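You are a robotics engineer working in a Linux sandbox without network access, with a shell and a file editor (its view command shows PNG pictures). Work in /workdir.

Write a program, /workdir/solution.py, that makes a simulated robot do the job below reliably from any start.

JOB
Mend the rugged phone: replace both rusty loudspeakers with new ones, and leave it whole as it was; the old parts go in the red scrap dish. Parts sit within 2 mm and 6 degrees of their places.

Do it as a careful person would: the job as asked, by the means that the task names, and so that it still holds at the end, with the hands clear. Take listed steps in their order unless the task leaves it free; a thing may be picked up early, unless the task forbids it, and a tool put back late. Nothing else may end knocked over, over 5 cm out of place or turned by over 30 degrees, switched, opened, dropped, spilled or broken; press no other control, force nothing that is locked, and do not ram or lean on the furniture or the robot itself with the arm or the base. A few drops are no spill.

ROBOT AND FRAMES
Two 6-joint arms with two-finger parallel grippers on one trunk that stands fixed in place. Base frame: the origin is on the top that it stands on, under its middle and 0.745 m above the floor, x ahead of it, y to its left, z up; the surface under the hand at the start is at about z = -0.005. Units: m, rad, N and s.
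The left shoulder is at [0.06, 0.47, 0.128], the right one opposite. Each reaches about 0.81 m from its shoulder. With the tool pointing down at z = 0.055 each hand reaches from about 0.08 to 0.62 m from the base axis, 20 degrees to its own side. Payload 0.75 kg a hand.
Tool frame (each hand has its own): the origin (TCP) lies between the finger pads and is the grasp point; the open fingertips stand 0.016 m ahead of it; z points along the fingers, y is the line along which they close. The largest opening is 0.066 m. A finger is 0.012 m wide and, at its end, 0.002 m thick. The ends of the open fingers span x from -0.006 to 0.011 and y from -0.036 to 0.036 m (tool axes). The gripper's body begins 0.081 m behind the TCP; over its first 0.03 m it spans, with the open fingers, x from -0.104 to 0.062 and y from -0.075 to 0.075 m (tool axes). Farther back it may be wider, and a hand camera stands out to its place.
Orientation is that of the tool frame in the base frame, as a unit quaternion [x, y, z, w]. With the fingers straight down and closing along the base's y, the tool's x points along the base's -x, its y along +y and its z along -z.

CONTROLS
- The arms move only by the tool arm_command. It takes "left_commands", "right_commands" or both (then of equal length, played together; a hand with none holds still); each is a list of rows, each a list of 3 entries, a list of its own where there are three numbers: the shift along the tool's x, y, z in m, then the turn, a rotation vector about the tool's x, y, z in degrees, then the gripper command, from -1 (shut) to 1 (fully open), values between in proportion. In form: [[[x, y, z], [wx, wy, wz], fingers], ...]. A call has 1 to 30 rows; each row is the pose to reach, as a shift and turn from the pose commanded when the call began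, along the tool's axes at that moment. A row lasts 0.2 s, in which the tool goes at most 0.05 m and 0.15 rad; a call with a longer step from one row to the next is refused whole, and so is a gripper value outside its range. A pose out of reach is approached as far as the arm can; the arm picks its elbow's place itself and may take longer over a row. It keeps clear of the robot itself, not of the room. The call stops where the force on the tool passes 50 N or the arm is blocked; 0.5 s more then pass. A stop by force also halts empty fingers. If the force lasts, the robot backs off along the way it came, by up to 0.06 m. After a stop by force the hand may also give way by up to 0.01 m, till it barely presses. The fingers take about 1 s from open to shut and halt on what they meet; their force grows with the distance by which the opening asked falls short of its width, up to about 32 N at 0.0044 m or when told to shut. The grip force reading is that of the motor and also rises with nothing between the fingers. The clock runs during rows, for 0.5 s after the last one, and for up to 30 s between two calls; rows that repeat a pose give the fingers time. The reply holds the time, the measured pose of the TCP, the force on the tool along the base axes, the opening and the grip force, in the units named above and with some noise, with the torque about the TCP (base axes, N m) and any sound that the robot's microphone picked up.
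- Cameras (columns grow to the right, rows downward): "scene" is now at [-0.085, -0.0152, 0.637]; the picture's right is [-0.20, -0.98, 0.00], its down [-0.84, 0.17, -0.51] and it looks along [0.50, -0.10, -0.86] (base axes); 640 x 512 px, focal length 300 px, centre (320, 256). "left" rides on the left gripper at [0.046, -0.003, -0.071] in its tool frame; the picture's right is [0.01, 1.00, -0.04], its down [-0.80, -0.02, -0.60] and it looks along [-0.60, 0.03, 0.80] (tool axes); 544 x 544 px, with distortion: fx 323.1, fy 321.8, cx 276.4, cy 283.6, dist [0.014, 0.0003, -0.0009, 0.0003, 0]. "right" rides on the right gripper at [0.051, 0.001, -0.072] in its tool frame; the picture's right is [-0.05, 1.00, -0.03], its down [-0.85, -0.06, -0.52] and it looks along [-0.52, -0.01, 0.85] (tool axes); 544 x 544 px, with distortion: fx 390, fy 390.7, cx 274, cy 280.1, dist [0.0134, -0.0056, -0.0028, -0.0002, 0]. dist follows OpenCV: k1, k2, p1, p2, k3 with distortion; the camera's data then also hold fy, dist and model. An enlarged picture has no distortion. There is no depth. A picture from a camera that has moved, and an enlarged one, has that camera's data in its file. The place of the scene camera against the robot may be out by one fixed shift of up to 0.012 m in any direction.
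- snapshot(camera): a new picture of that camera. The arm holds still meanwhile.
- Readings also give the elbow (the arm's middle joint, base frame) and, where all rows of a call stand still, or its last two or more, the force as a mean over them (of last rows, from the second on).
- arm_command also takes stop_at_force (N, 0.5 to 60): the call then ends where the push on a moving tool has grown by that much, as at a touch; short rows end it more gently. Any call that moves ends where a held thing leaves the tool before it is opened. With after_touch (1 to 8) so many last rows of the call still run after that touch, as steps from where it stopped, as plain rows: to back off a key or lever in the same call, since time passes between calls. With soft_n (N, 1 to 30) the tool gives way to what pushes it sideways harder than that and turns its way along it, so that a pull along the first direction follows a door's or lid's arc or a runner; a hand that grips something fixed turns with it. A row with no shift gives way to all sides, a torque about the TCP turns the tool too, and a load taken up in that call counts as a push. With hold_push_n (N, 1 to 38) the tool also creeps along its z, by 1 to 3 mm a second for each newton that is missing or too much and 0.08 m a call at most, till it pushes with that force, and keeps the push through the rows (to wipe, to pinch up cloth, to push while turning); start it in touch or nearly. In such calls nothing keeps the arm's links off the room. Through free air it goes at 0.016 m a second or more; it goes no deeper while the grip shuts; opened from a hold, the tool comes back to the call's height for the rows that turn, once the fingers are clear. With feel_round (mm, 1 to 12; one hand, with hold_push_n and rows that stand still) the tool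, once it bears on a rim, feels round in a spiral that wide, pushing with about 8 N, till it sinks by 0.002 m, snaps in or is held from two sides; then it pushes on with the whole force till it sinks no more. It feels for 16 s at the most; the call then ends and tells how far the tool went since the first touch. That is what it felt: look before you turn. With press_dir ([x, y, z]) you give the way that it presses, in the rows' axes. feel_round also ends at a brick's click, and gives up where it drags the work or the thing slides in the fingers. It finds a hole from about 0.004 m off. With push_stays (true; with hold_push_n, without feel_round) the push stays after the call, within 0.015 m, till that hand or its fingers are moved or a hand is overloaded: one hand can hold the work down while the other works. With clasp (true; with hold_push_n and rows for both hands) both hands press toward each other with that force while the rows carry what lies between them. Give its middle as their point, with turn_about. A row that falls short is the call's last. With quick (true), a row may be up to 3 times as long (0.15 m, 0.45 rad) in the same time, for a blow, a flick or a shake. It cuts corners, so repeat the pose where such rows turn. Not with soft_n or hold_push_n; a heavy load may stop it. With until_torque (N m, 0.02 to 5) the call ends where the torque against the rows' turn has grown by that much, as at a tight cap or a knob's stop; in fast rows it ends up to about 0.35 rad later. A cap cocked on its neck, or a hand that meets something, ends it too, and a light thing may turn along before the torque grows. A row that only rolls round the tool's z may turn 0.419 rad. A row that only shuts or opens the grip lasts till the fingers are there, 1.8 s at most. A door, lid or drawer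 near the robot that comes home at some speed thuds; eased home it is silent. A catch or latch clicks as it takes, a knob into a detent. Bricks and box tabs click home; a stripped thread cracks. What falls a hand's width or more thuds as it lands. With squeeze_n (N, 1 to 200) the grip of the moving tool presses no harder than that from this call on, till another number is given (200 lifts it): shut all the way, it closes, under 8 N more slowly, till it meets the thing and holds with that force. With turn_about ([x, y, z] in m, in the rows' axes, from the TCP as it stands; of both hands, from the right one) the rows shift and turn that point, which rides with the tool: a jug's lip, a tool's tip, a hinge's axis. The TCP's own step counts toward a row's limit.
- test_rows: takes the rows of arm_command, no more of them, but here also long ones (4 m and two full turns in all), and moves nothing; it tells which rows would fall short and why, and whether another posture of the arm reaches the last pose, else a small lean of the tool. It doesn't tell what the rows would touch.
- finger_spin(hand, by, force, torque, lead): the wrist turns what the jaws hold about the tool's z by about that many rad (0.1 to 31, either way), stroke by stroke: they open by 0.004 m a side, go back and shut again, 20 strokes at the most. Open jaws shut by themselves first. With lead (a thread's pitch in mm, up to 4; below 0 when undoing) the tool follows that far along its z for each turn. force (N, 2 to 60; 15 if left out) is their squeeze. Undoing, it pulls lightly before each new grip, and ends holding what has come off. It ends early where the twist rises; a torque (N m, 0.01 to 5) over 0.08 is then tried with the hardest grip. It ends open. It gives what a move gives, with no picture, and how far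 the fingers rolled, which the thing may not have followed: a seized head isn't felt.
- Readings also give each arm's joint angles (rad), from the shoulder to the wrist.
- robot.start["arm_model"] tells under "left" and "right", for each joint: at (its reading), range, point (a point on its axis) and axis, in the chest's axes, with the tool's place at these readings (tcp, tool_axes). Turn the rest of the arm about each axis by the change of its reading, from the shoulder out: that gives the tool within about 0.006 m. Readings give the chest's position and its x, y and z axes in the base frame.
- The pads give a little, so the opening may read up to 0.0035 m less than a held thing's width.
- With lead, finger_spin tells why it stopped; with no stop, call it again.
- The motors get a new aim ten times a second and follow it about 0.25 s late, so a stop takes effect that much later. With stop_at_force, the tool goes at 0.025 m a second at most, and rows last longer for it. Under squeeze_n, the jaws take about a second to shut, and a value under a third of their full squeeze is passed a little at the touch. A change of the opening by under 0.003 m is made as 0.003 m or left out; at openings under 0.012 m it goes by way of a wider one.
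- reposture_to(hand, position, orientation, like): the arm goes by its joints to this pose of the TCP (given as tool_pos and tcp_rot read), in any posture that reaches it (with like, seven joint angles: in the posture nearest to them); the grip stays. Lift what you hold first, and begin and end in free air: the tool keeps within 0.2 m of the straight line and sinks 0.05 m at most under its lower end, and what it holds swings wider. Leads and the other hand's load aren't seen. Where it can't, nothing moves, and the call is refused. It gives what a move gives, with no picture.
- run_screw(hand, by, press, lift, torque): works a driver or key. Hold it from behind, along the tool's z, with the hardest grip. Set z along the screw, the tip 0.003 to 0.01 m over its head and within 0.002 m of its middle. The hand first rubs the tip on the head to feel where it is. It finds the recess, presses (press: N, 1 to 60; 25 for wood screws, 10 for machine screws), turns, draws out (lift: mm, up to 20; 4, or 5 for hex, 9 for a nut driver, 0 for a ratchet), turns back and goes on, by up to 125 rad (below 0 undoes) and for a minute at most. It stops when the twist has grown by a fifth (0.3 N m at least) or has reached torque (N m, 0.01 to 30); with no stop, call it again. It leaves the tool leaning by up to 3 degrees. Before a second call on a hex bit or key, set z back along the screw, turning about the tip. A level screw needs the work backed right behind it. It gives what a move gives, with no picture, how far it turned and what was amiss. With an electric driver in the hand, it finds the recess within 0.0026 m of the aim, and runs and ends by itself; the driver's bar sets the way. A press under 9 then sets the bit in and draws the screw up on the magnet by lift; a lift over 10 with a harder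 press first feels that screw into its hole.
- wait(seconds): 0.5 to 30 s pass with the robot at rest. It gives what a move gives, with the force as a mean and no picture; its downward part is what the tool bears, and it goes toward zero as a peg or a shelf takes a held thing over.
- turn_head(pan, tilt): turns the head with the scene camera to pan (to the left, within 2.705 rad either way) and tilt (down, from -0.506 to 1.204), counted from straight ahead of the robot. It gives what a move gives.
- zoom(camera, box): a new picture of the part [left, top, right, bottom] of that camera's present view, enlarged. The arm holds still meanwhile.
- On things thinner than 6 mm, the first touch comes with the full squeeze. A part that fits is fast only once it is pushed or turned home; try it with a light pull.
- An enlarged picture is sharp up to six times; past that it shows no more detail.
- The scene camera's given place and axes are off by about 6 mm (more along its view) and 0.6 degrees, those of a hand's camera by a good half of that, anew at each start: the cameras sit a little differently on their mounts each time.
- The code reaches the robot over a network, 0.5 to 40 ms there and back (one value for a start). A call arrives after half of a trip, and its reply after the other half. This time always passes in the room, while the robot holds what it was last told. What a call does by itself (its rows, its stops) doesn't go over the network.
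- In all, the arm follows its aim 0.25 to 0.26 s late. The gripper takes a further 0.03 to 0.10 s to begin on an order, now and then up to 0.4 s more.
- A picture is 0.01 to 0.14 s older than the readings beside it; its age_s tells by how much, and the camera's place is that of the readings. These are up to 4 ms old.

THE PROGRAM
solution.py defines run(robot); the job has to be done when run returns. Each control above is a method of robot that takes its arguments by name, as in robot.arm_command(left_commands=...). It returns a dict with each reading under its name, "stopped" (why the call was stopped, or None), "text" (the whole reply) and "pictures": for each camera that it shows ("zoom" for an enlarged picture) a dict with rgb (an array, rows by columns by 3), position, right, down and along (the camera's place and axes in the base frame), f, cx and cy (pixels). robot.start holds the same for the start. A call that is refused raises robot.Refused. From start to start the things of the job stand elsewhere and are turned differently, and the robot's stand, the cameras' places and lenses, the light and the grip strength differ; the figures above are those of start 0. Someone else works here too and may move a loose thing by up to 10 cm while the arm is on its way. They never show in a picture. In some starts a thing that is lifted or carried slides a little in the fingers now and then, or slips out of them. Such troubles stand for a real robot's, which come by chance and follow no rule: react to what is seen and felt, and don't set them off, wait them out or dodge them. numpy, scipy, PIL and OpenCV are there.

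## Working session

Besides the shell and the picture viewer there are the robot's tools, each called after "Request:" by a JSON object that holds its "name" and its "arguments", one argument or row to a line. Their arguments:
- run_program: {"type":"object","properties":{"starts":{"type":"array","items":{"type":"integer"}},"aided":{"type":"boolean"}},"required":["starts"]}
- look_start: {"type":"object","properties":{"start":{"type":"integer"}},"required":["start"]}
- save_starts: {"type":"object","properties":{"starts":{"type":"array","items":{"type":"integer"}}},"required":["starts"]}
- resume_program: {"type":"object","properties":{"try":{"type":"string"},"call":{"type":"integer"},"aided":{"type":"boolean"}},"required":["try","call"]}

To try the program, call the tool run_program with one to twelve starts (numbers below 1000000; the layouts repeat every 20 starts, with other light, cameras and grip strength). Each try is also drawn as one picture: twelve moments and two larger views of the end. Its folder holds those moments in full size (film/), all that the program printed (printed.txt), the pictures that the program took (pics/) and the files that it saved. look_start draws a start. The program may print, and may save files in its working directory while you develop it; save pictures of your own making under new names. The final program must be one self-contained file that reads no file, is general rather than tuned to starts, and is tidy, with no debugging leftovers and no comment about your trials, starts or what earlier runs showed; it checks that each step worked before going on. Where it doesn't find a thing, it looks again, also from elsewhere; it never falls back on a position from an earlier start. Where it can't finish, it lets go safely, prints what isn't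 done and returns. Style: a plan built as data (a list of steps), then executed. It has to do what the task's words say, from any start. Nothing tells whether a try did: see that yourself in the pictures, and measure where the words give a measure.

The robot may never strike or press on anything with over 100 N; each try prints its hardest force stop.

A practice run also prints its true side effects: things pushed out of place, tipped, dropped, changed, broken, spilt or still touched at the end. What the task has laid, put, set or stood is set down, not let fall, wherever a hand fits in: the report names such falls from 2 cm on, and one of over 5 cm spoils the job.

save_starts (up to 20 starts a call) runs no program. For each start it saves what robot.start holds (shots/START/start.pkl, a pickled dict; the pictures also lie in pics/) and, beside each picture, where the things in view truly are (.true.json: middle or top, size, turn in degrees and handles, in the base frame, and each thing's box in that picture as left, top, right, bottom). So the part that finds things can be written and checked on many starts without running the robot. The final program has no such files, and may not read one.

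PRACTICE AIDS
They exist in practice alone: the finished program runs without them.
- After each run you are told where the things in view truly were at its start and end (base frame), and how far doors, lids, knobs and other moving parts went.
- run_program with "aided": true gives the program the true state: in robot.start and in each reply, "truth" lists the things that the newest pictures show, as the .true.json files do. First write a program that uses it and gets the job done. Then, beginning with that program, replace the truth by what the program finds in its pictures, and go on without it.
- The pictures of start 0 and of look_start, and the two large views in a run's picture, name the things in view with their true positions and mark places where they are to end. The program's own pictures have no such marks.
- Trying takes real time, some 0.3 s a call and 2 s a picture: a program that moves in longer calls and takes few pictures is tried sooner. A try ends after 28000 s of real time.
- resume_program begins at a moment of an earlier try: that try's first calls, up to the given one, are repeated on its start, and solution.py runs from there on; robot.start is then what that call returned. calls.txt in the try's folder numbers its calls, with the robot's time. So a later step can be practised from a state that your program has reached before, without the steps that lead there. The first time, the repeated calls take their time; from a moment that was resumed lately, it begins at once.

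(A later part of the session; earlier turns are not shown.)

```bash
cd /workdir && cat src/a_head* src/b_vision*
```

```text
"""Replace both rusty loudspeakers of the rugged phone.

The scene camera finds the things; the hand cameras then measure each thing
against the fingertips, because the arms' own readings are off by millimetres.
A part that no single arm can carry all the way is laid down where the other
arm can take it.  Poses are 4x4 matrices in metres; the shapes, and places on
them, are given in millimetres at nominal size, and their angles in degrees.
"""
from collections import namedtuple
from copy import copy
from itertools import product

import cv2
import numpy as np
from scipy.spatial.transform import Rotation


class Setback(Exception):
    """Something was not as expected; the step may be tried again."""


# ------------------------------------------------------------------ geometry

MM = 1e-3
UP = np.array([0.0, 0.0, 1.0])


def pose(rotation=np.eye(3), position=(0, 0, 0)):
    matrix = np.eye(4)
    matrix[:3, :3], matrix[:3, 3] = rotation, position
    return matrix


def inverse(T):
    return pose(T[:3, :3].T, -T[:3, :3].T @ T[:3, 3])


def apply(T, points):
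    return np.asarray(points, float) @ T[:3, :3].T + T[:3, 3]


def turn(vector):
    return cv2.Rodrigues(np.asarray(vector, float))[0]


def turn_vector(rotation):
    return Rotation.from_matrix(rotation).as_rotvec()


def nudge(x=0, y=0, z=0, about_x=0, about_y=0, about_z=0):
    """The pose for a shift in millimetres and a rotation vector in degrees."""
    return pose(turn(np.radians([about_x, about_y, about_z])), np.array([x, y, z]) * MM)


def difference(A, B):
    """The nudge that leads from pose A to pose B."""
    D = inverse(A) @ B
    return np.r_[D[:3, 3] / MM, np.degrees(turn_vector(D[:3, :3]))]


def raised(T, millimetres):
    return nudge(z=millimetres) @ T


def levelled(T):
    return pose(turn(UP * np.arctan2(T[1, 0], T[0, 0])), T[:3, 3])


def distance(A, B):
    """The level distance between two poses."""
    return np.linalg.norm(A[:2, 3] - B[:2, 3])


def stance(heading=0, lean=0, roll=0):
    """Fingers down, closing across the heading, the wrist leaning back from it."""
    return nudge(about_z=heading) @ nudge(about_y=180 - lean) @ nudge(about_z=roll)


# -------------------------------------------------------------------- vision
# An edge is a row of a point, its tangent, its outward direction and a key:
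# the mix of red, green and blue that is greater inside the edge than outside.

DARK, LIGHT = (-1, -1, -1), (1, 1, 1)
RED, GREEN, BLUE, YELLOW = (2, -1, -1), (-2, 1, 1), (-1.5, 0, 1), (1, 1, -2)
WARM, BROWN, NOT_RED, NOT_BLUE = (1, 0, -1), (0, 1, -1), (-1, 0, 0), (0, 0, -1)
SIDES = np.array([(1, 0, 0), (0, 1, 0), (-1, 0, 0), (0, -1, 0)])
LEVEL, ASLANT = [(0, 0, 0)], 42 * SIDES  # the ways in which a thing may be tilted
SURE = 0.7  # the share of agreeing edges from which a thing counts as seen
WIDE, NARROW = (14, 10, 7, 5, 3, 2, 2), (5, 4, 3, 2, 2)  # pixels searched in the rounds of a fit


def straight(start, end, outward, key, count):
    """Edges spread along a straight line, short of its ends."""
    start, along = np.array(start, float), np.subtract(end, start)
    points = start + (np.arange(count)[:, None] + 0.8) / (count + 0.6) * along
    return np.c_[points, np.tile(np.r_[along / np.linalg.norm(along), outward, key], (count, 1))]


def chroma(colours):
    """Colours without their brightness, as complex numbers of redness and yellowness."""
    return -np.diff(np.log(np.add(colours, 10))) @ (1, 1j)


def rustiness(view):
    """A picture of the rust brown patches of a view, lit or shaded, light on dark."""
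    ratio = chroma(view.image) / chroma(view.camera.rust)
    brown = (ratio.real - 2.2 * np.abs(ratio.imag) > 0.2) & (ratio.real < 1.5)
    brown = cv2.morphologyEx(brown * view.clear, cv2.MORPH_OPEN, None)
    image = np.zeros_like(view.image)
    for outline in cv2.findContours(brown, cv2.RETR_EXTERNAL, cv2.CHAIN_APPROX_SIMPLE)[0]:
        cv2.fillConvexPoly(image, cv2.convexHull(outline), (100, 100, 100))
    return cv2.GaussianBlur(image, (0, 0), 1)


class View:
    """A picture with its camera; poses given to it are in the camera's frame."""

    def __init__(self, camera, picture):
        self.camera = camera
        self.image = cv2.GaussianBlur(np.asarray(picture["rgb"], np.float32), (0, 0), 0.7)
        axes = np.column_stack([picture["right"], picture["down"], picture["along"]])
        self.pose = pose(turn(turn_vector(axes)), picture["position"])
        self.focal = np.array([picture["f"], picture.get("fy", picture["f"])])
        self.centre = np.array([picture["cx"], picture["cy"]]) - 0.5
        self.distortion = picture.get("dist", np.zeros(5))
        self.clear = np.zeros(self.image.shape[:2], np.uint8)
        self.clear[4:-4, 4:-4] = 1
        self.play = 1.2  # the pixels by which an edge may be off

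    def filtered(self, patches):
        """This view; or, given a function that finds patches in it, a view of their rough outlines."""
        view = copy(self)
        if patches:
            view.image, view.play = patches(self), 3.2
        return view

    def project(self, points):
        depth = np.maximum(points[..., 2], MM)
        x, y = points[..., 0] / depth, points[..., 1] / depth
        k1, k2, p1, p2, k3 = self.distortion
        r2 = np.minimum(x * x + y * y, 2.5)
        gain = 1 + r2 * (k1 + r2 * (k2 + r2 * k3))
        bent = [x * gain + 2 * p1 * x * y + p2 * (r2 + 2 * x * x),
                y * gain + 2 * p2 * x * y + p1 * (r2 + 2 * y * y)]
        return np.stack(bent, -1) * self.focal + self.centre

    def sample(self, pixels):
        return cv2.remap(self.image, pixels.astype(np.float32), None, cv2.INTER_LINEAR,
                         borderMode=cv2.BORDER_REPLICATE)

    def colours(self, points):
        return self.sample(self.project(points)[None])[0]

    def shows(self, pixels):
        index = np.clip(pixels + 0.5, 0, np.array(self.clear.shape[::-1]) - 1).astype(int)
        return self.clear[index[..., 1], index[..., 0]] > 0

    def hide(self, corners):
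        """Leave out what a convex body covers; its corners are in the base frame."""
        pixels = self.project(apply(inverse(self.pose), corners))
        hull = cv2.convexHull(np.round(pixels).astype(np.int32))
        cv2.fillConvexPoly(self.clear, hull, 0)
        cv2.polylines(self.clear, [hull], True, 0, 7)

    def plan(self, T, half, cell):
        """The plane z = 0 of T as seen from above, and where the picture shows it."""
        x, y = np.meshgrid(*(np.arange(-n, n + 1) * cell for n in half))
        pixels = self.project(apply(T, np.stack([x, y, 0 * x], -1)))
        return self.sample(pixels), self.shows(pixels)

    def trace(self, T, edges, reach):
        """For each edge: its pixel, its normal, how far off it is found, and its contrast."""
        pixels, ahead, outside = (self.project(apply(T, edges[:, :3] + 1e-4 * step))
                                  for step in (0, edges[:, 3:6], edges[:, 6:9]))
        along = (ahead - pixels) / (np.linalg.norm(ahead - pixels, axis=1)[:, None] + 1e-12)
        normal = along[:, ::-1] * [1, -1]
        normal *= np.where((normal * (outside - pixels)).sum(1) < 0, -1, 1)[:, None]
        steps = np.arange(-reach - 2, reach + 2.1, 0.5)
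        probe = pixels[:, None] + steps[:, None] * normal[:, None]
        colours = sum(self.sample(probe + side * along[:, None]) for side in (-1.2, 0, 1.2)) / 3
        keys = edges[:, 9:] / np.linalg.norm(edges[:, 9:], axis=1)[:, None]
        profile = (colours * keys[:, None]).sum(-1)
        fall, steps = profile[:, :-4] - profile[:, 4:], steps[3:-3]
        before, middle, after = fall[:, :-2], fall[:, 1:-1], fall[:, 2:]
        peaks = np.where((middle >= before) & (middle > after), middle, 0)
        best = np.arange(len(edges)), (peaks * np.exp(-0.5 * (steps / reach) ** 2)).argmax(1)
        bend = np.minimum(before[best] - 2 * middle[best] + after[best], -1e-6)
        offset = steps[best[1]] + np.clip(0.25 * (before[best] - after[best]) / bend, -0.5, 0.5)
        return pixels, normal, offset, peaks[best] * self.shows(pixels)

    def fit(self, guess, edges_at, doubt, reaches, least=0.5):
        """Refine a pose on the edges in the picture; also give the share of them that agree.

        The doubt tells how far the guess may be off, as a nudge.  Hidden edges do not
        count against the fit as long as the least share of all edges shows.
        """
        T, trust = guess, 1 / np.square(doubt)
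        for reach in reaches:
            edges = edges_at(T, reach < 3)
            pixels, normal, offset, contrast = self.trace(T, edges, reach)
            slopes = np.array([((self.project(apply(T @ nudge(*step), edges[:, :3])) - pixels)
                                * normal).sum(1) / 0.01 for step in 0.01 * np.eye(6)]).T
            change, drift, found = np.zeros(6), difference(guess, T), contrast > 4
            for width in np.geomspace(reach, max(reach / 6, 0.4), 8):
                weighted = slopes.T * found / (1 + ((slopes @ change - offset) / width) ** 2)
                change = np.linalg.solve(weighted @ slopes + np.diag(trust),
                                         weighted @ offset - trust * drift)
            T = T @ nudge(*change)
        return T, np.mean([self.agreement(T, edges_at(T, fine), least) for fine in (False, True)])

    def agreement(self, T, edges, least):
        """The share of the edges that are found; those across a thing weigh as much as those along it."""
        pixels, _, offset, contrast = self.trace(T, edges, np.ceil(self.play))
        shown, across = self.shows(pixels), np.abs(edges[:, 6]) > 0.7
        weights = 1 / (8 + np.where(across, shown[across].sum(), shown[~across].sum()))
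        agreeing = (contrast > 4) & (np.abs(offset) < self.play)
        share = (weights @ agreeing + 1e-9) / (weights @ shown + 1e-9)
        return share * min(1, (shown.sum() + 1e-9) / (least * len(edges) + 1e-9))

    def painted(self, points, colour):
        """The share of some points that have about this colour."""
        tint = np.log((self.colours(points) + 20) / np.add(colour, 20))
        return np.mean((np.ptp(tint, axis=1) < 0.3) & (np.abs(tint.mean(1) + 0.4) < 0.6))

    def spot(self, guess, shape, scale, span, headings, tilts=LEVEL, count=1):
        """Match a shape's likeness round a guess; give its poses at the best places."""
        cell, matches = shape.cell * scale * MM, []
        top, room = nudge(z=shape.height * scale), int(span / cell)
        for heading, tilt in product(headings, tilts):
            T, tilt = guess @ nudge(about_z=heading), nudge(0, 0, 0, *tilt)
            likeness = shape.likeness(inverse(T)[:3, 3] / (scale * MM), tilt)
            rim = np.array(likeness.shape[1::-1]) // 2
            plan, shown = self.plan(T @ top, rim + room, cell)
            if not shown.any():
                continue
            plan[~shown] = plan[shown].mean(0)
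            plan = cv2.GaussianBlur(plan, (0, 0), 0.8)
            plan[::2] += 4  # faint stripes keep blank areas from matching
            scores = cv2.matchTemplate(plan @ shape.mix, likeness @ shape.mix, cv2.TM_CCOEFF_NORMED)
            if count > 1:
                scores *= cv2.blur(np.float32(shown), 2 * rim)[rim[1]:-rim[1], rim[0]:-rim[0]]
            for _ in range(count):
                _, score, _, place = cv2.minMaxLoc(scores)
                shift = nudge(*np.subtract(place, room) * cell / MM)
                matches.append((score, T @ shift @ top @ tilt @ inverse(top)))
                cv2.circle(scores, place, int(shape.half[0] / shape.cell), -1, -1)
        best = []
        for score, T in sorted(matches, key=lambda match: -match[0]):
            if score > 0.2 and all(np.hypot(*difference(T, other)[:2]) > shape.half[0] for other in best):
                best.append(T)
        return best[:count]


class Face(namedtuple("Face", "x y z length width radius colour key wall chamfer near fine wraps density",
                      defaults=(None, 0, 0, "foot", False, False, 1))):
    """A level rectangle with round corners; with a wall it is the top of a block.

    near: which edge stands out on a wall that faces the camera ("foot", "crease" or None).
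    fine: it repeats closely, so it only serves to sharpen a fit.
    wraps: it goes on round the corner at its +x side, and has no edge there.
    density: how closely its edges are probed.
    """

    def rim(self):
        """The edges all round the face, in millimetres."""
        centre, inner = np.array(self[:3], float), np.array([self.length, self.width, 0]) / 2
        inner[:2] -= self.radius
        key, edges = self.key or DARK, []
        for out in SIDES[int(self.wraps):]:
            along = np.cross(UP, out)
            middle, half = centre + out * (inner + self.radius), along * inner
            count = max(1, int(self.density * np.linalg.norm(half) ** 0.7))
            edges.append(straight(middle - half, middle + half, out, key, count))
            for angle in np.radians([20, 70] if self.radius > 2 else []):
                ray = out * np.cos(angle) + along * np.sin(angle)
                edges.append([np.r_[centre + (out + along) * inner + self.radius * ray,
                                    np.cross(UP, ray), ray, key]])
        return np.vstack(edges)

    def corners(self):
        return np.array([(self.x + i * self.length / 2, self.y + j * self.width / 2, self.z - drop)
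                         for i, j, drop in product((-1, 1), (-1, 1), (0, self.wall))])

    def covers(self, points, eye):
        """Which of the points this block hides from the eye."""
        hidden = np.zeros(len(points), bool)
        for z in (self.z, self.z - self.wall / 2):
            share = (z - points[:, 2:]) / (eye[2] - points[:, 2:])
            crossing = np.abs((points + share * (eye - points))[:, :2] - (self.x, self.y))
            hidden |= ((crossing < (self.length / 2 + 0.5, self.width / 2 + 0.5)).all(1)
                       & (points[:, 2] < z - 2))
        return hidden


class Shape:
    """A thing as faces from the bottom up, with its origin in the middle of its foot."""

    def __init__(self, faces, size, cell, least=0.7, tilt=13, margin=3, grey=1, plain=False,
                 enhance=None):
        self.faces, self.rims = faces, [face.rim() for face in faces]
        self.least = least  # the share of its edges that must show
        self.tilt = tilt  # the doubt in its tilt, in degrees for each centimetre of doubt in its place
        self.plain = plain  # it is known only by its outline and its colour
        self.enhance = enhance  # makes it stand out in a picture
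        self.cell, self.margin = cell, margin  # of its likeness, in millimetres and in cells
        self.mix = np.float32(faces[0].key if plain else np.eye(3) - (1 - grey) / 3)  # colours to match
        self.half, self.height = np.array(size[:2]) / 2, size[2]
        self.block = Face(0, 0, size[2], size[0], size[1], 0, None, wall=size[2]).corners()

    def edges(self, T, scale, fine):
        """The edges that show when the thing stands at T before the camera, in metres."""
        eye, parts = inverse(T)[:3, 3] / (scale * MM), []
        for face, rim in zip(self.faces, self.rims):
            if face.key is None or (face.fine and not fine):
                continue
            profile = ((face.chamfer, 0), (0, face.chamfer), (0, face.wall))
            points = np.array([rim[:, :3] - inset * rim[:, 6:9] - drop * UP for inset, drop in profile])
            sight = np.arctan2(((points - eye) * rim[:, 6:9]).sum(-1), eye[2] - points[..., 2])
            facing = sight.argmax(0) == 2
            crease, shown = facing & (face.near == "crease"), ~facing | (face.near is not None)
            points = np.where(crease[:, None], points[:2].mean(0), points[sight.argmax(0), range(len(rim))])
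            for block in self.faces:
                if block.wall and block is not face:
                    shown &= ~block.covers(points, eye)
            keys = np.where(crease[:, None], LIGHT, face.key)
            parts.append(np.c_[points * scale * MM, rim[:, 3:9], keys][shown])
        return np.vstack(parts)

    def likeness(self, eye, tilt):
        """A small painting of the thing, as the eye sees it in the plane of its top."""
        half, fine = (self.half / self.cell - 0.5).astype(int) + self.margin, 4
        canvas = np.full((*(2 * half[::-1] + 1) * fine, 3), (100, 115, 135), np.uint8)
        for face in self.faces:
            rays = apply(tilt, face.corners() - self.height * UP) + self.height * UP - eye
            flat = eye[:2] + rays[:, :2] * (self.height - eye[2]) / rays[:, 2:]
            cells = ((flat / self.cell + half + 0.5) * fine).astype(np.int32)
            cv2.fillConvexPoly(canvas, cv2.convexHull(cells), face.colour)
        small = cv2.resize(canvas, None, fx=1 / fine, fy=1 / fine, interpolation=cv2.INTER_AREA)
        return cv2.GaussianBlur(small.astype(np.float32), (0, 0), 0.9)
```

```bash
cd /workdir && cat src/c_* src/d_* src/e_*
```

```text
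# -------------------------------------------------------------------- shapes

BLACK, STEEL, SILVER = (45, 45, 48), (125, 125, 130), (160, 160, 165)
ORANGE, RUST, VERDIGRIS = (205, 105, 35), (100, 66, 38), (100, 190, 150)
BARE = np.array(list(product(range(-6, 7, 3), (-13.4, 13.4), [8])))  # on a loudspeaker, beside its grille
SEAT_Z, JAW_X, JAW_Z = 24.5, 70.8, 23.4  # on the phone, from the middle of its holder's foot


def speaker_faces(body, body_key, grille, grille_key, pad, pad_key, slot_key):
    slots = [Face(-3, y, 8.2, 7.5, 1, 0, BLACK, slot_key, fine=True) for y in range(-10, 11, 2)]
    pads = [Face(7.2, y, 8.05, 5.7, 7.1, 0, pad, pad_key, wraps=True, density=3) for y in (-6, 6)]
    return [Face(0, 0, 8, 19.9, 29.9, 2.5, body, body_key, 7.5, 0.25, near=None),
            Face(-3, 0, 8.2, 10, 24.1, 0, grille, grille_key, density=2)] + pads + slots


def toppled(colour, key, **options):
    """The shapes of a loudspeaker on its back and on its side."""
    return [Shape([Face(0, 0, size[2], *size[:2], radius, colour, key, size[2], 0.5, density=2)],
                  size, 1.3, tilt=tilt, plain=True, **options)
            for size, radius, tilt in (((20, 30, 8), 2.5, 4), ((8, 30, 20), 0, 0.1))]


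HOLDER = [Face(0, 0, 11.5, 176.3, 84.3, 6.8, STEEL, WARM, 12, 1, near="crease"),
          *(Face(x, 0, JAW_Z, 13.6, 39.5, 0, (45, 85, 165), BLUE, 11.6, 0.7, density=2)
            for x in (-JAW_X, JAW_X)),
          Face(83, 0, 26, 9, 16, 0, SILVER, None, 14)]
BODY = Face(0, 0, 24.8, 128, 58, 7.3, BLACK, DARK, 3, 1.1)
INSIDE = [Face(0, 0, SEAT_Z, 120, 50, 3.5, (110, 110, 112)),
          Face(46.7, 0, 25.5, 22.8, 44.5, 0, (40, 90, 55), (-2, 2, -1)),
          Face(40, 2.5, 28.7, 5.9, 30.9, 0, SILVER, LIGHT),
          Face(51, -5, 28.5, 9.9, 13.9, 0, SILVER, LIGHT),
          Face(50, 13, 31, 12, 12, 0, BLACK, None, 5),
          Face(-47, 0, 32.5, 20, 30, 0, (95, 80, 70), None, 8),
          Face(21, 0, 32.5, 20, 30, 0, (95, 80, 70), None, 8),
          Face(-13, 0, 31.85, 38, 38, 2, SILVER, None, 7.5),
          Face(-13, 15, 31.85, 38.4, 3.8, 0, (220, 175, 30), YELLOW),
          Face(-13, -3, 31.85, 29.9, 21.9, 0, (65, 65, 68), DARK)]
BACK = [Face(0, 0, 12.1, 128.1, 57.9, 7.3, ORANGE, WARM, 12.4, 1.6),
        Face(50.1, 13, 12.1, 17.1, 17.1, 4.3, BLACK, NOT_RED)]
BARS = [Face(-53.2 + 4 * k, 0, 12.1, 1.8, 32.2, 0, (150, 75, 25), NOT_RED, fine=True) for k in range(6)]

PHONE = Shape(HOLDER + [BODY] + INSIDE, (176, 84, 30), 2.0, least=0.1, tilt=0.3)
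COVER = Shape(BACK + BARS, (128, 57.9, 12.1), 2.5, least=0.3, tilt=2)
NEW = Shape(speaker_faces(BLACK, DARK, (190, 190, 195), LIGHT, (200, 160, 70), YELLOW, DARK),
            (20, 30, 8), 1.3)
RUSTY = Shape(speaker_faces(RUST, BROWN, (108, 70, 42), None, VERDIGRIS, GREEN, NOT_RED),
              (20, 30, 8), 1.3, margin=0, grey=0.25)
NEW_TOPPLED, RUSTY_TOPPLED = toppled(BLACK, NOT_BLUE), toppled(STEEL, LIGHT, enhance=rustiness)
DISH = Shape([Face(0, 0, 15, 96, 96, 9.5, (165, 50, 50), RED, 15)], (96, 96, 15), 2.5, least=0.35, tilt=0.6)


class Thing:
    """What is known of one thing of the job.  Its first shape is that of it lying face up."""

    def __init__(self, name, *shapes):
        self.name, self.shapes, self.shape, self.scale = name, shapes, shapes[0], 1.0
        self.small = shapes[0].half[0] < 20
        self.pose = None  # as last measured, by whichever camera
        self.seen = None  # where the last search found it
        self.slopes = np.zeros(2)  # those of its x and y axes at that time
        self.level = 0.0  # its foot over the mat, in millimetres
        self.misses = []  # the failed tries to pick it up, each as an arm and a heading

    def place(self, x=0, y=0, z=0, heading=0):
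        """A place on the thing, in its own frame."""
        return nudge(*np.array([x, y, z]) * self.scale, about_z=heading)

    def grip(self, heading, lean, along=None):
        """Where the fingertips hold it.

        On a loudspeaker leaning ones keep forward, clear of the seat's brackets.
        The cover is held near its end, so that the hand camera sees past it.
        """
        x, z = (1.2 + lean / 12, self.shape.height / 2 + 0.8) if self.small else (-50, 4.5 + lean / 12)
        return self.place(heading=heading) @ self.place(x if along is None else along, 0, z) @ stance(0, lean)

    def width(self, heading):
        return 2 * self.shape.half[0 if heading % 180 else 1] * self.scale * MM

    def corners(self, T, share=1.0):
        return apply(T, self.shape.block * share * self.scale * MM)

    def gap(self, points):
        """By how many millimetres points lie outside its outline, as it was last seen."""
        offsets = np.abs(apply(inverse(self.seen), points)[..., :2]) / MM
        return (offsets - self.shape.half * self.scale).max(-1)

    def fit(self, view, start, reaches, tilt):
        shape = self.shape
        T, agreement = view.fit(start, lambda T, fine: shape.edges(T, self.scale, fine),
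                                (10, 10, 15, tilt, tilt, 10), reaches, shape.least)
        if -T[:3, 2] @ T[:3, 3] < 0.3 * np.linalg.norm(T[:3, 3]):  # seen edge on, any line would do
            return T, 0
        return T, agreement * (self.likely(view, T) if shape.plain else 1)

    def likely(self, view, T):
        """How well a plain shape has its colour on top and all round, and an edge at each side."""
        shape, unit = self.shape, self.scale * MM
        edges, colour = shape.edges(T, self.scale, True), shape.faces[0].colour
        top = (np.outer(np.linspace(-0.7, 0.7, 9), (shape.half[0], 1, 0)) + shape.height * UP) * unit
        ring = 0.9 * edges[:, :3] + 0.1 * shape.height / 2 * UP * unit
        sides = [view.agreement(T, edges[edges[:, 6:9] @ out > 0.7], 0) for out in SIDES]
        return (view.painted(apply(T, top), colour) * min(1, 1.2 * view.painted(apply(T, ring), colour))
                * np.sqrt(min(sides)))

    def measure(self, view, guess, span, headings=(-8, -4, 0, 4, 8), effort=40):
        """Its best pose in a view within span (mm) of a guess, and the share of agreeing edges.

        A poor fit is slid along, tilted and shaken, as the thing may lie aslant or half hidden.
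        """
        view, guess = view.filtered(self.shape.enhance), inverse(view.pose) @ guess
        starts = [guess]
        for position in np.outer((1, 0.93, 1.07), guess[:3, 3]):
            starts += view.spot(pose(guess[:3, :3], position), self.shape, self.scale, span * MM, headings)
        size, tilt = self.shapes[0].half[0], min(10, self.shape.tilt * span / 10)
        fits = [self.fit(view, start, reaches, tilt) for start in starts for reaches in (WIDE, NARROW)]
        sight, dice = guess[:3, 3] / np.linalg.norm(guess[:3, 3]), np.random.default_rng(0)

        def merit(fit):
            T, agreement = fit
            stray = np.linalg.norm(np.cross(T[:3, 3], sight)) / (span * MM)
            return agreement * (T[:3, 2] @ guess[:3, 2] > 0.55) - 0.1 * stray ** 2

        T, agreement = max(fits, key=merit)
        if 0.3 < agreement < 0.9:
            fits += [self.fit(view, T @ nudge(x), WIDE, tilt) for x in range(-span, span + 1, 5)]
        if agreement < 0.85 and self.small and not self.shape.plain:
            for slant in ASLANT:
                starts += view.spot(guess, self.shape, self.scale, span * MM, range(-30, 31, 10), [slant])
                fits.append(self.fit(view, starts[-1], WIDE, tilt))
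        for count in range(effort):
            T, agreement = max(fits, key=merit)
            if agreement > 0.95 - count / 100:
                break
            shake = dice.normal(size=6) * (size / 8, size / 8, 5, 1.5 * tilt, 1.5 * tilt, 80 / size)
            start = [T, guess, T, *starts][count % (len(starts) + 3)]
            fits.append(self.fit(view, start @ nudge(*shake), WIDE, tilt))
        T, agreement = max(fits, key=merit)
        return view.pose @ T, agreement

    def recognise(self, view, guess, span, headings, anyhow):
        """Like measure; a thing that may lie anyhow is tried in each of its shapes."""
        known, centre, results = self.shape, raised(guess, self.shape.height / 2), []
        for self.shape in self.shapes if anyhow else [self.shape]:
            T, agreement = self.measure(view, raised(centre, -self.shape.height / 2), span, headings)
            doubt = (0.2 if self.shape is known else 0.35) if self.shape.plain else 0.5 * (agreement < SURE)
            results.append((agreement * T[2, 2] - doubt, self.shape, T, agreement))
            if results[-1][0] > 0.8:
                break
        _, self.shape, T, agreement = max(results, key=lambda result: result[0])
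        if self.shape is RUSTY and agreement > 0.95:
            bare = apply(inverse(view.pose) @ T, BARE * self.scale * MM)
            view.camera.rust = np.median(view.colours(bare), axis=0)
        return T, agreement

    def candidates(self, view, middle, radius, shape, tilts):
        """Its likely poses in a shape, turned any way, within so many millimetres of a pose."""
        enhanced, headings = view.filtered(shape.enhance), range(0, 180 if shape.plain else 360, 10)
        for T in enhanced.spot(inverse(view.pose) @ middle, shape, self.scale, radius * MM, headings, tilts,
                               count=3):
            self.shape = shape
            if self.measure(view, view.pose @ T, 8, effort=10)[1] > 0.45:
                yield view.pose @ T

    def postures(self):
        """The shapes and tilts in which to look for it, the likeliest first."""
        upright, *others = [(shape, LEVEL) for shape in self.shapes]
        return [upright, (self.shapes[0], ASLANT), *others] if self.small else [upright]


# ---------------------------------------------------------------------- arms

TIP = nudge(4, 0, 16)  # the middle between the fingertips, in the tool's frame
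WRIST = (0, 0, -0.216)  # the wrist's centre, from the fingertips
ARM_LENGTH, OPEN = 0.606, 0.066
BEARING = 16  # newtons that tell of a touch, whatever the friction in the joints
SAG = np.array([0, 45, 18, 20, 45, 0]) * 1e-3  # rad per metre of level lever
STICKING = np.array([6.5, 0, 7.3, 2.5, 2, 3.7]) * 1e-3  # rad
STICKING_LOADED = np.array([0, 25, 0, 0, 0, 0]) * 1e-3  # rad per metre of level lever
STIFFNESS = np.array([43, 265, 227, 78, 37, 10.4])  # N m per rad
FINGER = np.array([(5, 0, 0), (-5, 0, 0), (5, 1.5, 0), (17, 28.6, -60), (-25.5, 5.5, -60),
                   (-25.5, 40, -60)]) * MM  # its corners, from its tip


def open_finger_edges():
    y, edges = OPEN / 2 / MM, []
    for k in (-1, 1):
        edges += [straight((5.02, k * y, 0), (-5.02, k * y, 0), (0, -k, 0), DARK, 10),
                  straight((-5.02, k * y, 0), (-11.18, k * (y + 1.64), -18), (0, -k, 0), DARK, 10),
                  straight((5.02, k * (y + 1.47), 0), (8.6, k * (y + 9.59), -18), (1, 0, 0), DARK, 10)]
    return np.vstack(edges) * np.r_[[MM] * 3, [1] * 9]


class Link:
    """Passes calls to the robot; keeps the newest readings and what was heard."""

    def __init__(self, robot):
        self.robot, self.readings, self.heard = robot, robot.start, ""

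    def call(self, control, **arguments):
        try:
            reply = getattr(self.robot, control)(**arguments)
        except self.robot.Refused as refusal:
            raise Setback(f"{control} was refused: {refusal}")
        if "left_tool_pos" in reply:
            self.readings = reply
        self.heard += "".join(line for line in reply["text"].splitlines() if line.startswith("heard"))
        return reply


class Camera:
    """Takes views, and remembers how rust looks under its own colour cast."""

    def __init__(self, link, name):
        self.link, self.name, self.rust = link, name, RUST

    def snapshot(self):
        return View(self, self.link.call("snapshot", camera=self.name)["pictures"][self.name])

    def zoom(self, box):
        return View(self, self.link.call("zoom", camera=self.name, box=box)["pictures"]["zoom"])


class Chain:
    """The kinematics of one arm, up to its fingertips."""

    def __init__(self, model, chest):
        self.used = np.linalg.norm(model["axis"], axis=1) > 0.5
        self.zero, self.limits, axes, points = (np.array(model[key], float)[self.used]
                                                for key in ("at", "range", "axis", "point"))
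        self.axes, self.points = axes / np.linalg.norm(axes, axis=1)[:, None], points + chest
        self.end = pose(turn(turn_vector(np.transpose(model["tool_axes"]))),
                        np.add(model["tcp"], chest)) @ TIP
        self.shoulder = np.r_[self.points[0, :2], self.points[1, 2]]

    def forward(self, joints):
        """The pose of the fingertips and its Jacobian."""
        T, axes, points = np.eye(4), [], []
        for axis, point, angle in zip(self.axes, self.points, joints - self.zero):
            axes.append(T[:3, :3] @ axis)
            points.append(apply(T, point))
            rotation = turn(axis * angle)
            T = T @ pose(rotation, point - rotation @ point)
        T = T @ self.end
        return T, np.hstack([np.cross(axes, T[:3, 3] - points), axes]).T

    def solve(self, goal, joints):
        for _ in range(40):
            T, jacobian = self.forward(joints)
            error = np.r_[goal[:3, 3] - T[:3, 3], turn_vector(goal[:3, :3] @ T[:3, :3].T)]
            if np.abs(error).max() < 1e-6:
                break
            step = np.linalg.solve(jacobian.T @ jacobian + 1e-6 * np.eye(6), jacobian.T @ error)
            joints = joints + step / max(1, np.abs(step).max() / 0.4)
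        return joints

    def slack(self, joints):
        """How far each joint sags below its command, and how far it trails it by friction."""
        levers = self.forward(joints)[1][2]
        return SAG * levers, STICKING + STICKING_LOADED * np.abs(levers)

    def order(self, joints, direction=0):
        """The command that takes the joints to these angles when they turn this way."""
        sag, sticking = self.slack(joints)
        return joints + sag + sticking * np.clip(direction, -1, 1)

    def twist(self, T):
        """How far the hand is turned out of the arm's plane, in rad."""
        out = apply(T, WRIST) - self.shoulder
        return np.angle(complex(*out[:2]) / complex(*-T[:2, 0]))

    def posture(self, T):
        """The joints for a pose, with the elbow up and the wrist not wound round."""
        out = apply(T, WRIST) - self.shoulder
        start = apply(self.end, WRIST) - self.shoulder
        swing = np.angle(complex(*out[:2]) / complex(*start[:2])) * self.axes[0, 2]
        joints = np.array([self.zero[0] + swing, 0.2, 1.6, 0, 1.3, 0])
        now, jacobian = self.forward(joints)
        joints[5] = (self.twist(now) - self.twist(T)) * np.sign(jacobian[5, 5])
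        joints = self.solve(T, joints)
        if (np.abs(difference(self.forward(joints)[0], T)).max() > 1
                or (joints < self.limits[:, 0]).any() or (joints > self.limits[:, 1]).any()):
            raise Setback("a pose is out of reach")
< truncated lines 284-289 >
...twist = np.linalg.norm(out + 0.04 * UP), abs(np.degrees(self.twist(T)))
        if not 0.2 < stretch < 0.58 or twist > 158:
            return np.inf
        level = np.hypot(*out[:2])
        slope = np.arctan2(out[2], level) - np.arccos(np.linalg.norm(out) / ARM_LENGTH)
        bend = T[:3, 2] @ np.r_[np.sin(slope) * out[:2] / level, -np.cos(slope)]
        if bend < 0.4:  # a nearly straight wrist cannot be steered
            return np.inf
        return (twist / 110) ** 4 + (max(0, stretch - 0.545, 0.27 - stretch) / 0.02) ** 2 + 5 * (1 + T[2, 2])


class Arm:
    """One arm with its hand and camera.  Its poses are those of the fingertips, as read."""

    def __init__(self, link, side):
        self.link, self.side, self.camera = link, side, Camera(link, side)
        self.chain = Chain(link.readings["arm_model"][side], link.readings["chest position"])
        self.home = nudge(260, self.chain.shoulder[1] / MM, 110) @ stance()
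        self.aim = self.chain.forward(self.chain.order(self.joints()))[0]  # the commanded pose
        self.opening = OPEN
        self.mount = None  # the fingertips in the camera's frame
        self.load, self.askew = None, False  # the held thing, and whether it has shifted too far to measure
        self.grip, self.hold = None, None  # the fingertips in its frame, as meant and as measured
        self.mat, self.slant = 0.0, np.eye(3)  # the mat's height and tilt as this arm reads them

    def read(self, name):
        return np.array(self.link.readings[f"{self.side}_{name}"])

    def joints(self):
        """The joint angles, sharpened by the finer reading of the tool's position."""
        joints = self.read("joint angles")[self.chain.used]
        T, jacobian = self.chain.forward(joints)
        return joints + np.linalg.pinv(jacobian[:3]) @ (self.read("tool_pos") - apply(T, -TIP[:3, 3]))

    def tip(self):
        return self.chain.forward(self.joints())[0]

    def command(self, rows):
        reply = self.link.call("arm_command", **{f"{self.side}_commands": [
            [list(row[:3] * MM), list(row[3:]), 2 * self.opening / OPEN - 1] for row in rows]})
        self.aim = self.aim @ inverse(TIP) @ nudge(*rows[-1]) @ TIP
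        if reply["stopped"]:
            self.aim = self.tip()
            raise Setback(reply["stopped"])

    def send(self, path):
        """Command the poses of a list of joint angles."""
        poses, last = [], self.aim
        for T in (self.chain.forward(joints)[0] for joints in path):
            step = difference(last, T)
            parts = 1 + int(max(np.linalg.norm(step[:3]) / 42, np.linalg.norm(step[3:]) / 7.5))
            poses += [last @ nudge(*step * (k + 1) / parts) for k in range(parts)]
            last = T
        grain = np.r_[[0.1] * 3, [np.degrees(1e-3)] * 3]
        for first in range(0, len(poses), 22):
            self.command([np.round(difference(self.aim @ inverse(TIP), T @ inverse(TIP)) / grain) * grain
                          for T in poses[first:first + 22]])

    def learn(self, before):
        """Judge the commanded pose anew from where a free move has ended; give the correction."""
        joints = self.joints()
        command, (sag, sticking) = self.chain.solve(self.aim, joints), self.chain.slack(joints)
        ahead, moved = command - joints - sag, joints - before
        friction = np.where(np.abs(moved) > 1e-3, np.sign(moved) * sticking,
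                            np.clip(ahead, -0.8 * sticking, 0.8 * sticking))
        aim = self.chain.forward(command - np.repeat([0.5, 0.25], 3) * (ahead - friction))[0]
        correction, self.aim = aim @ inverse(self.aim), aim
        return correction

    def move(self, goal, step=30):
        """Take the fingertips along a straight line, step millimetres a row."""
        start, first, last = self.tip(), self.joints(), self.chain.posture(goal)
        count = 1 + int(max(np.linalg.norm(difference(start, goal)[:3]) / step,
                            np.abs(last - first).max() / 0.11))
        way = [first]
        for share in np.arange(1, count + 1) / count:
            joints = first + share * (last - first)
            for _ in range(5):
                T, jacobian = self.chain.forward(joints)
                joints[:3] += np.linalg.solve(jacobian[:3, :3], (start + share * (goal - start) - T)[:3, 3])
            way.append(joints)
        path = [self.chain.order(joints, change / 3e-3 * count)
                for joints, change in zip(way[1:], np.diff(way, axis=0))]
        self.send(path + path[-1:])
        self.learn(first if np.abs(last - first).max() < 0.2 else way[-2])

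    def settle(self, goal, within, height):
        """Creep up to a pose, to within so many millimetres across and in height.

        The wrist, which sticks least, makes the small corrections.
        """
        learnt = np.eye(4)
        for _ in range(12):
            joints = self.joints()
            T, jacobian = self.chain.forward(joints)
            shift, rotation = (goal - T)[:3, 3], turn_vector(goal[:3, :3] @ T[:3, :3].T)
            shift[2] *= abs(shift[2]) > height * MM
            coarse = shift[2] or np.linalg.norm(shift) > 3 * MM or np.hypot(*rotation[:2]) > 0.025
            if not coarse and np.linalg.norm(shift) < within * MM and abs(rotation[2]) < 0.014 * within:
                return True
            if self.read("ft_force")[2] > BEARING:
                break
            change = np.linalg.solve(jacobian, np.r_[shift, rotation]) * bool(coarse)
            change[:3] *= np.abs(change[:3]) > (2e-3, 6e-4, 1.5e-3)
            wanted = np.r_[shift, rotation] - jacobian[:, :3] @ change[:3]
            change[3:] = np.linalg.solve(jacobian[[0, 1, 5], 3:], wanted[[0, 1, 5]])
            self.send([self.chain.order(joints + 0.8 * change, change / np.repeat([1e-4, 2e-3], 3))])
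            learnt = self.learn(joints) @ learnt
        self.aim = inverse(learnt) @ self.aim
        return False

    def lower(self, depth, step=2.0):
        """Go down in small steps until the hand or its load bears on something."""
        start, joints = self.tip(), self.joints()
        heights = [start[2, 3]]
        for drop in np.arange(step, depth, step):
            goal = self.chain.solve(raised(start, -drop), joints)
            self.send([self.chain.order(goal, (goal - joints) / 5e-4)])
            joints, force = goal, self.read("ft_force")[2]
            heights.append(self.tip()[2, 3])
            stalled = len(heights) > 3 and heights[-3] - heights[-1] < step * MM
            if force > BEARING or (stalled and force > 6):
                return
        raise Setback("nothing was felt under the hand")

    def strained(self, joints, force):
        """The command that makes the hand, held at these joints, exert a force."""
        jacobian = self.chain.forward(joints)[1]
        change = np.linalg.solve(jacobian, np.r_[force, 0, 0, 0])
        return self.chain.order(joints, change / 0.2) + jacobian[:3].T @ force / STIFFNESS

    def press(self, newtons, until=lambda: False):
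        """Press down ever harder, up to a force, or until something happens and then a little more."""
        joints = self.joints()
        for force in np.arange(6, newtons + 20, 4):
            if until():
                return self.send([self.strained(joints, -min(force + 10, 50) * UP)] * 4)
            if self.read("ft_force")[2] > newtons:
                break
            self.send([self.strained(joints, -force * UP)] * 2)

    def rock(self, newtons, until):
        """Press down while pushing to each side in turn, which centres a jammed fit."""
        joints, axes = self.joints(), levelled(self.tip())[:3, :3]
        for side in SIDES[[0, 2, 1, 3]]:
            if not until():
                self.send([self.strained(joints, newtons * (0.35 * axes @ side - UP))] * 2)

    def slide(self, goal):
        """Bearing down lightly, push ever harder toward a pose until the hand has nearly got there."""
        joints, start = self.joints(), self.tip()
        way = (goal - start)[:3, 3] * (1, 1, 0) / distance(goal, start)
        for force in np.arange(1, 7):
            self.send([self.strained(joints, force * way - 3 * UP)] * 2)
            shift = (self.tip() - start)[:3, 3]
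            if shift @ way > 0.7 * distance(goal, start) or shift[2] < -1.5 * MM:
                break

    def relax(self):
        self.send([self.chain.order(self.joints())] * 2)

    def fingers(self, opening):
        if opening != self.opening:
            self.opening = opening
            self.command([np.zeros(6)])

    def holds(self):
        return self.load is not None and self.read("width") > 0.004

    def holds_true(self):
        """Whether the load sits so in the hand that it can be put in its seat."""
        error = np.abs(difference(self.grip, self.hold))
        return (not self.load.shape.plain and abs(self.hold[1, 1]) > 0.9
                and (error < (4, 4, 2.5, 8, 14, 8)).all())

    def release(self, opening=OPEN):
        self.relax()
        self.load = None
        self.fingers(opening)

    def rise(self, millimetres, step=6):
        self.move(raised(self.tip(), millimetres), step)

    def travel(self, goal, height=70):
        """Go to a pose, crossing at least so many millimetres over the mat."""
        missing = lambda T: max(0, height + (self.mat - T[2, 3]) / MM)
        for _ in range(3):
            if missing(self.tip()) > 3:
                self.rise(missing(self.tip()), 15)
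        self.move(raised(goal, missing(goal)), 10 if self.load else 30)
        if missing(goal) > 3:
            self.move(goal, 15)

    def parked(self):
        return np.abs(difference(self.home, self.tip())).max() < 15

    def park(self):
        if not self.parked():
            self.travel(self.home)

    def calibrate(self):
        """Find the open fingertips in the hand camera's picture; tell whether that worked."""
        view, edges = self.camera.snapshot(), open_finger_edges()
        guess = inverse(view.pose) @ self.tip()
        fits = [view.fit(guess @ nudge(*shift), lambda T, fine: edges, (30, 30, 30, 0.35, 0.35, 0.35),
                         (20, 14, 9, 5, 3, 2, 2)) for shift in product((-7, 0, 7), (-7, 0, 7), (-4, 4))]
        self.mount, agreement = max(fits, key=lambda fit: fit[1])
        return agreement > 0.85

    def look(self):
        """A view from the hand without its fingers and load; the load's seat is measured anew."""
        view, tip = self.camera.snapshot(), self.tip()
        view.pose = tip @ inverse(self.mount)
        for side in (-1, 1):
            view.hide(apply(tip, (FINGER + (0, self.read("width") / 2, 0)) * (1, side, 1)))
        if self.load and not self.load.shape.plain:
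            T, agreement = self.load.measure(view, tip @ inverse(self.hold), 8)
            self.askew = agreement < 0.55
            if self.askew:
                raise Setback(f"the {self.load.name} does not sit well in the hand")
            self.hold = inverse(T) @ tip
        if self.load:
            view.hide(self.load.corners(tip @ inverse(self.hold)))
        return view

    def peer(self, T):
        """A view of the bench round a pose, from high over it."""
        out = complex(*(T[:3, 3] - self.chain.shoulder)[:2])
        foot = nudge(*self.chain.shoulder[:2] / MM, about_z=np.angle(out, deg=True))
        self.travel(foot @ nudge(np.clip(abs(out) / MM - 40, 220, 470), 0, 130) @ stance())
        view = self.look()
        self.park()
        return view

    def locate(self, thing, view=None, widely=False):
        """Measure a thing with the hand camera, in this arm's readings."""
        span, headings = (35, range(-16, 17, 4)) if widely else (10, range(-8, 9, 4))
        toppled_before = thing.shape.plain
        T, agreement = thing.recognise(view or self.look(), thing.pose, span, headings, widely)
        plain = thing.shape.plain
        enough = 0.4 if plain and toppled_before else SURE if thing.small else 0.6
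        if agreement < enough or (plain and T[2, 3] < self.mat - 0.02):
            thing.shape = thing.shapes[0]
            raise Setback(f"the {thing.name} is not where it was")
        thing.pose = T
        if T[2, 2] > 0.99 and not plain:
            self.mat, self.slant = T[2, 3] - thing.level * MM, T[:3, :3] @ levelled(T)[:3, :3].T

    def upright(self, T):
        """A level pose as this arm would read it."""
        return pose(self.slant @ levelled(T)[:3, :3], T[:3, 3])

    def onto(self, thing, place, above=0):
        """The fingertips over a place on a thing; they do not follow a small one that lies aslant."""
        base = self.upright(thing.pose) if thing.small else thing.pose
        return raised(pose((base @ place)[:3, :3], (thing.pose @ place)[:3, 3]), above)

    def hover(self, thing, place, above=45, height=70):
        """Stand off from a place on a thing, with that place in view, and measure the thing."""
        thing.pose = self.upright(thing.seen)
        thing.pose[2, 3] = self.mat + thing.level * MM
        goal = thing.pose @ place
        back = goal @ nudge(12, 0, above / goal[2, 2])
        self.travel(pose(back[:3, :3], np.r_[back[:2, 3], goal[2, 3] + above * MM]), height)
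        self.locate(thing, widely=True)

    def align(self, thing, place, within, above=0):
        """Bring the fingertips to a place on a thing, by eye; each new try allows more play."""
        self.move(self.onto(thing, place, above + 1), 6)
        for play in (0, 0.5, 1, 1.5):
            across, height = within + play, within + play / 3
            if not self.settle(self.onto(thing, place, above), 0.7 * across, 0.8 * height):
                self.relax()
                self.rise(3)
            self.locate(thing)
            error = np.abs(difference(self.onto(thing, place, above), self.tip()))
            if (error < (across, across, height, 4, 4, 4)).all():
                return
        raise Setback(f"the hand does not come to rest at the {thing.name}")

    def grasp(self, thing, heading, lean, along=None):
        """Close the fingers on a thing, across a heading in its frame."""
        thing.misses.append((self, heading))
        self.fingers(OPEN)
        self.hover(thing, thing.grip(heading, lean, along))
        opening = min(OPEN, thing.width(heading) + 0.010)
        self.fingers(opening)
        self.move(self.onto(thing, thing.grip(heading, lean, along), 22), 15)
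        self.locate(thing)
        self.grip, width = thing.grip(heading, lean, along), thing.width(heading)
        self.align(thing, self.grip, (opening - width) / MM / 4, thing.shape.height)
        self.align(thing, self.grip, 1)
        self.hold = inverse(thing.pose) @ self.tip()
        self.fingers(0)
        if not 0.92 * width - 0.002 < self.read("width") < 1.05 * width:
            self.fingers(opening)
            raise Setback(f"the fingers missed the {thing.name}")
        self.load, self.askew, thing.misses = thing, False, []
```

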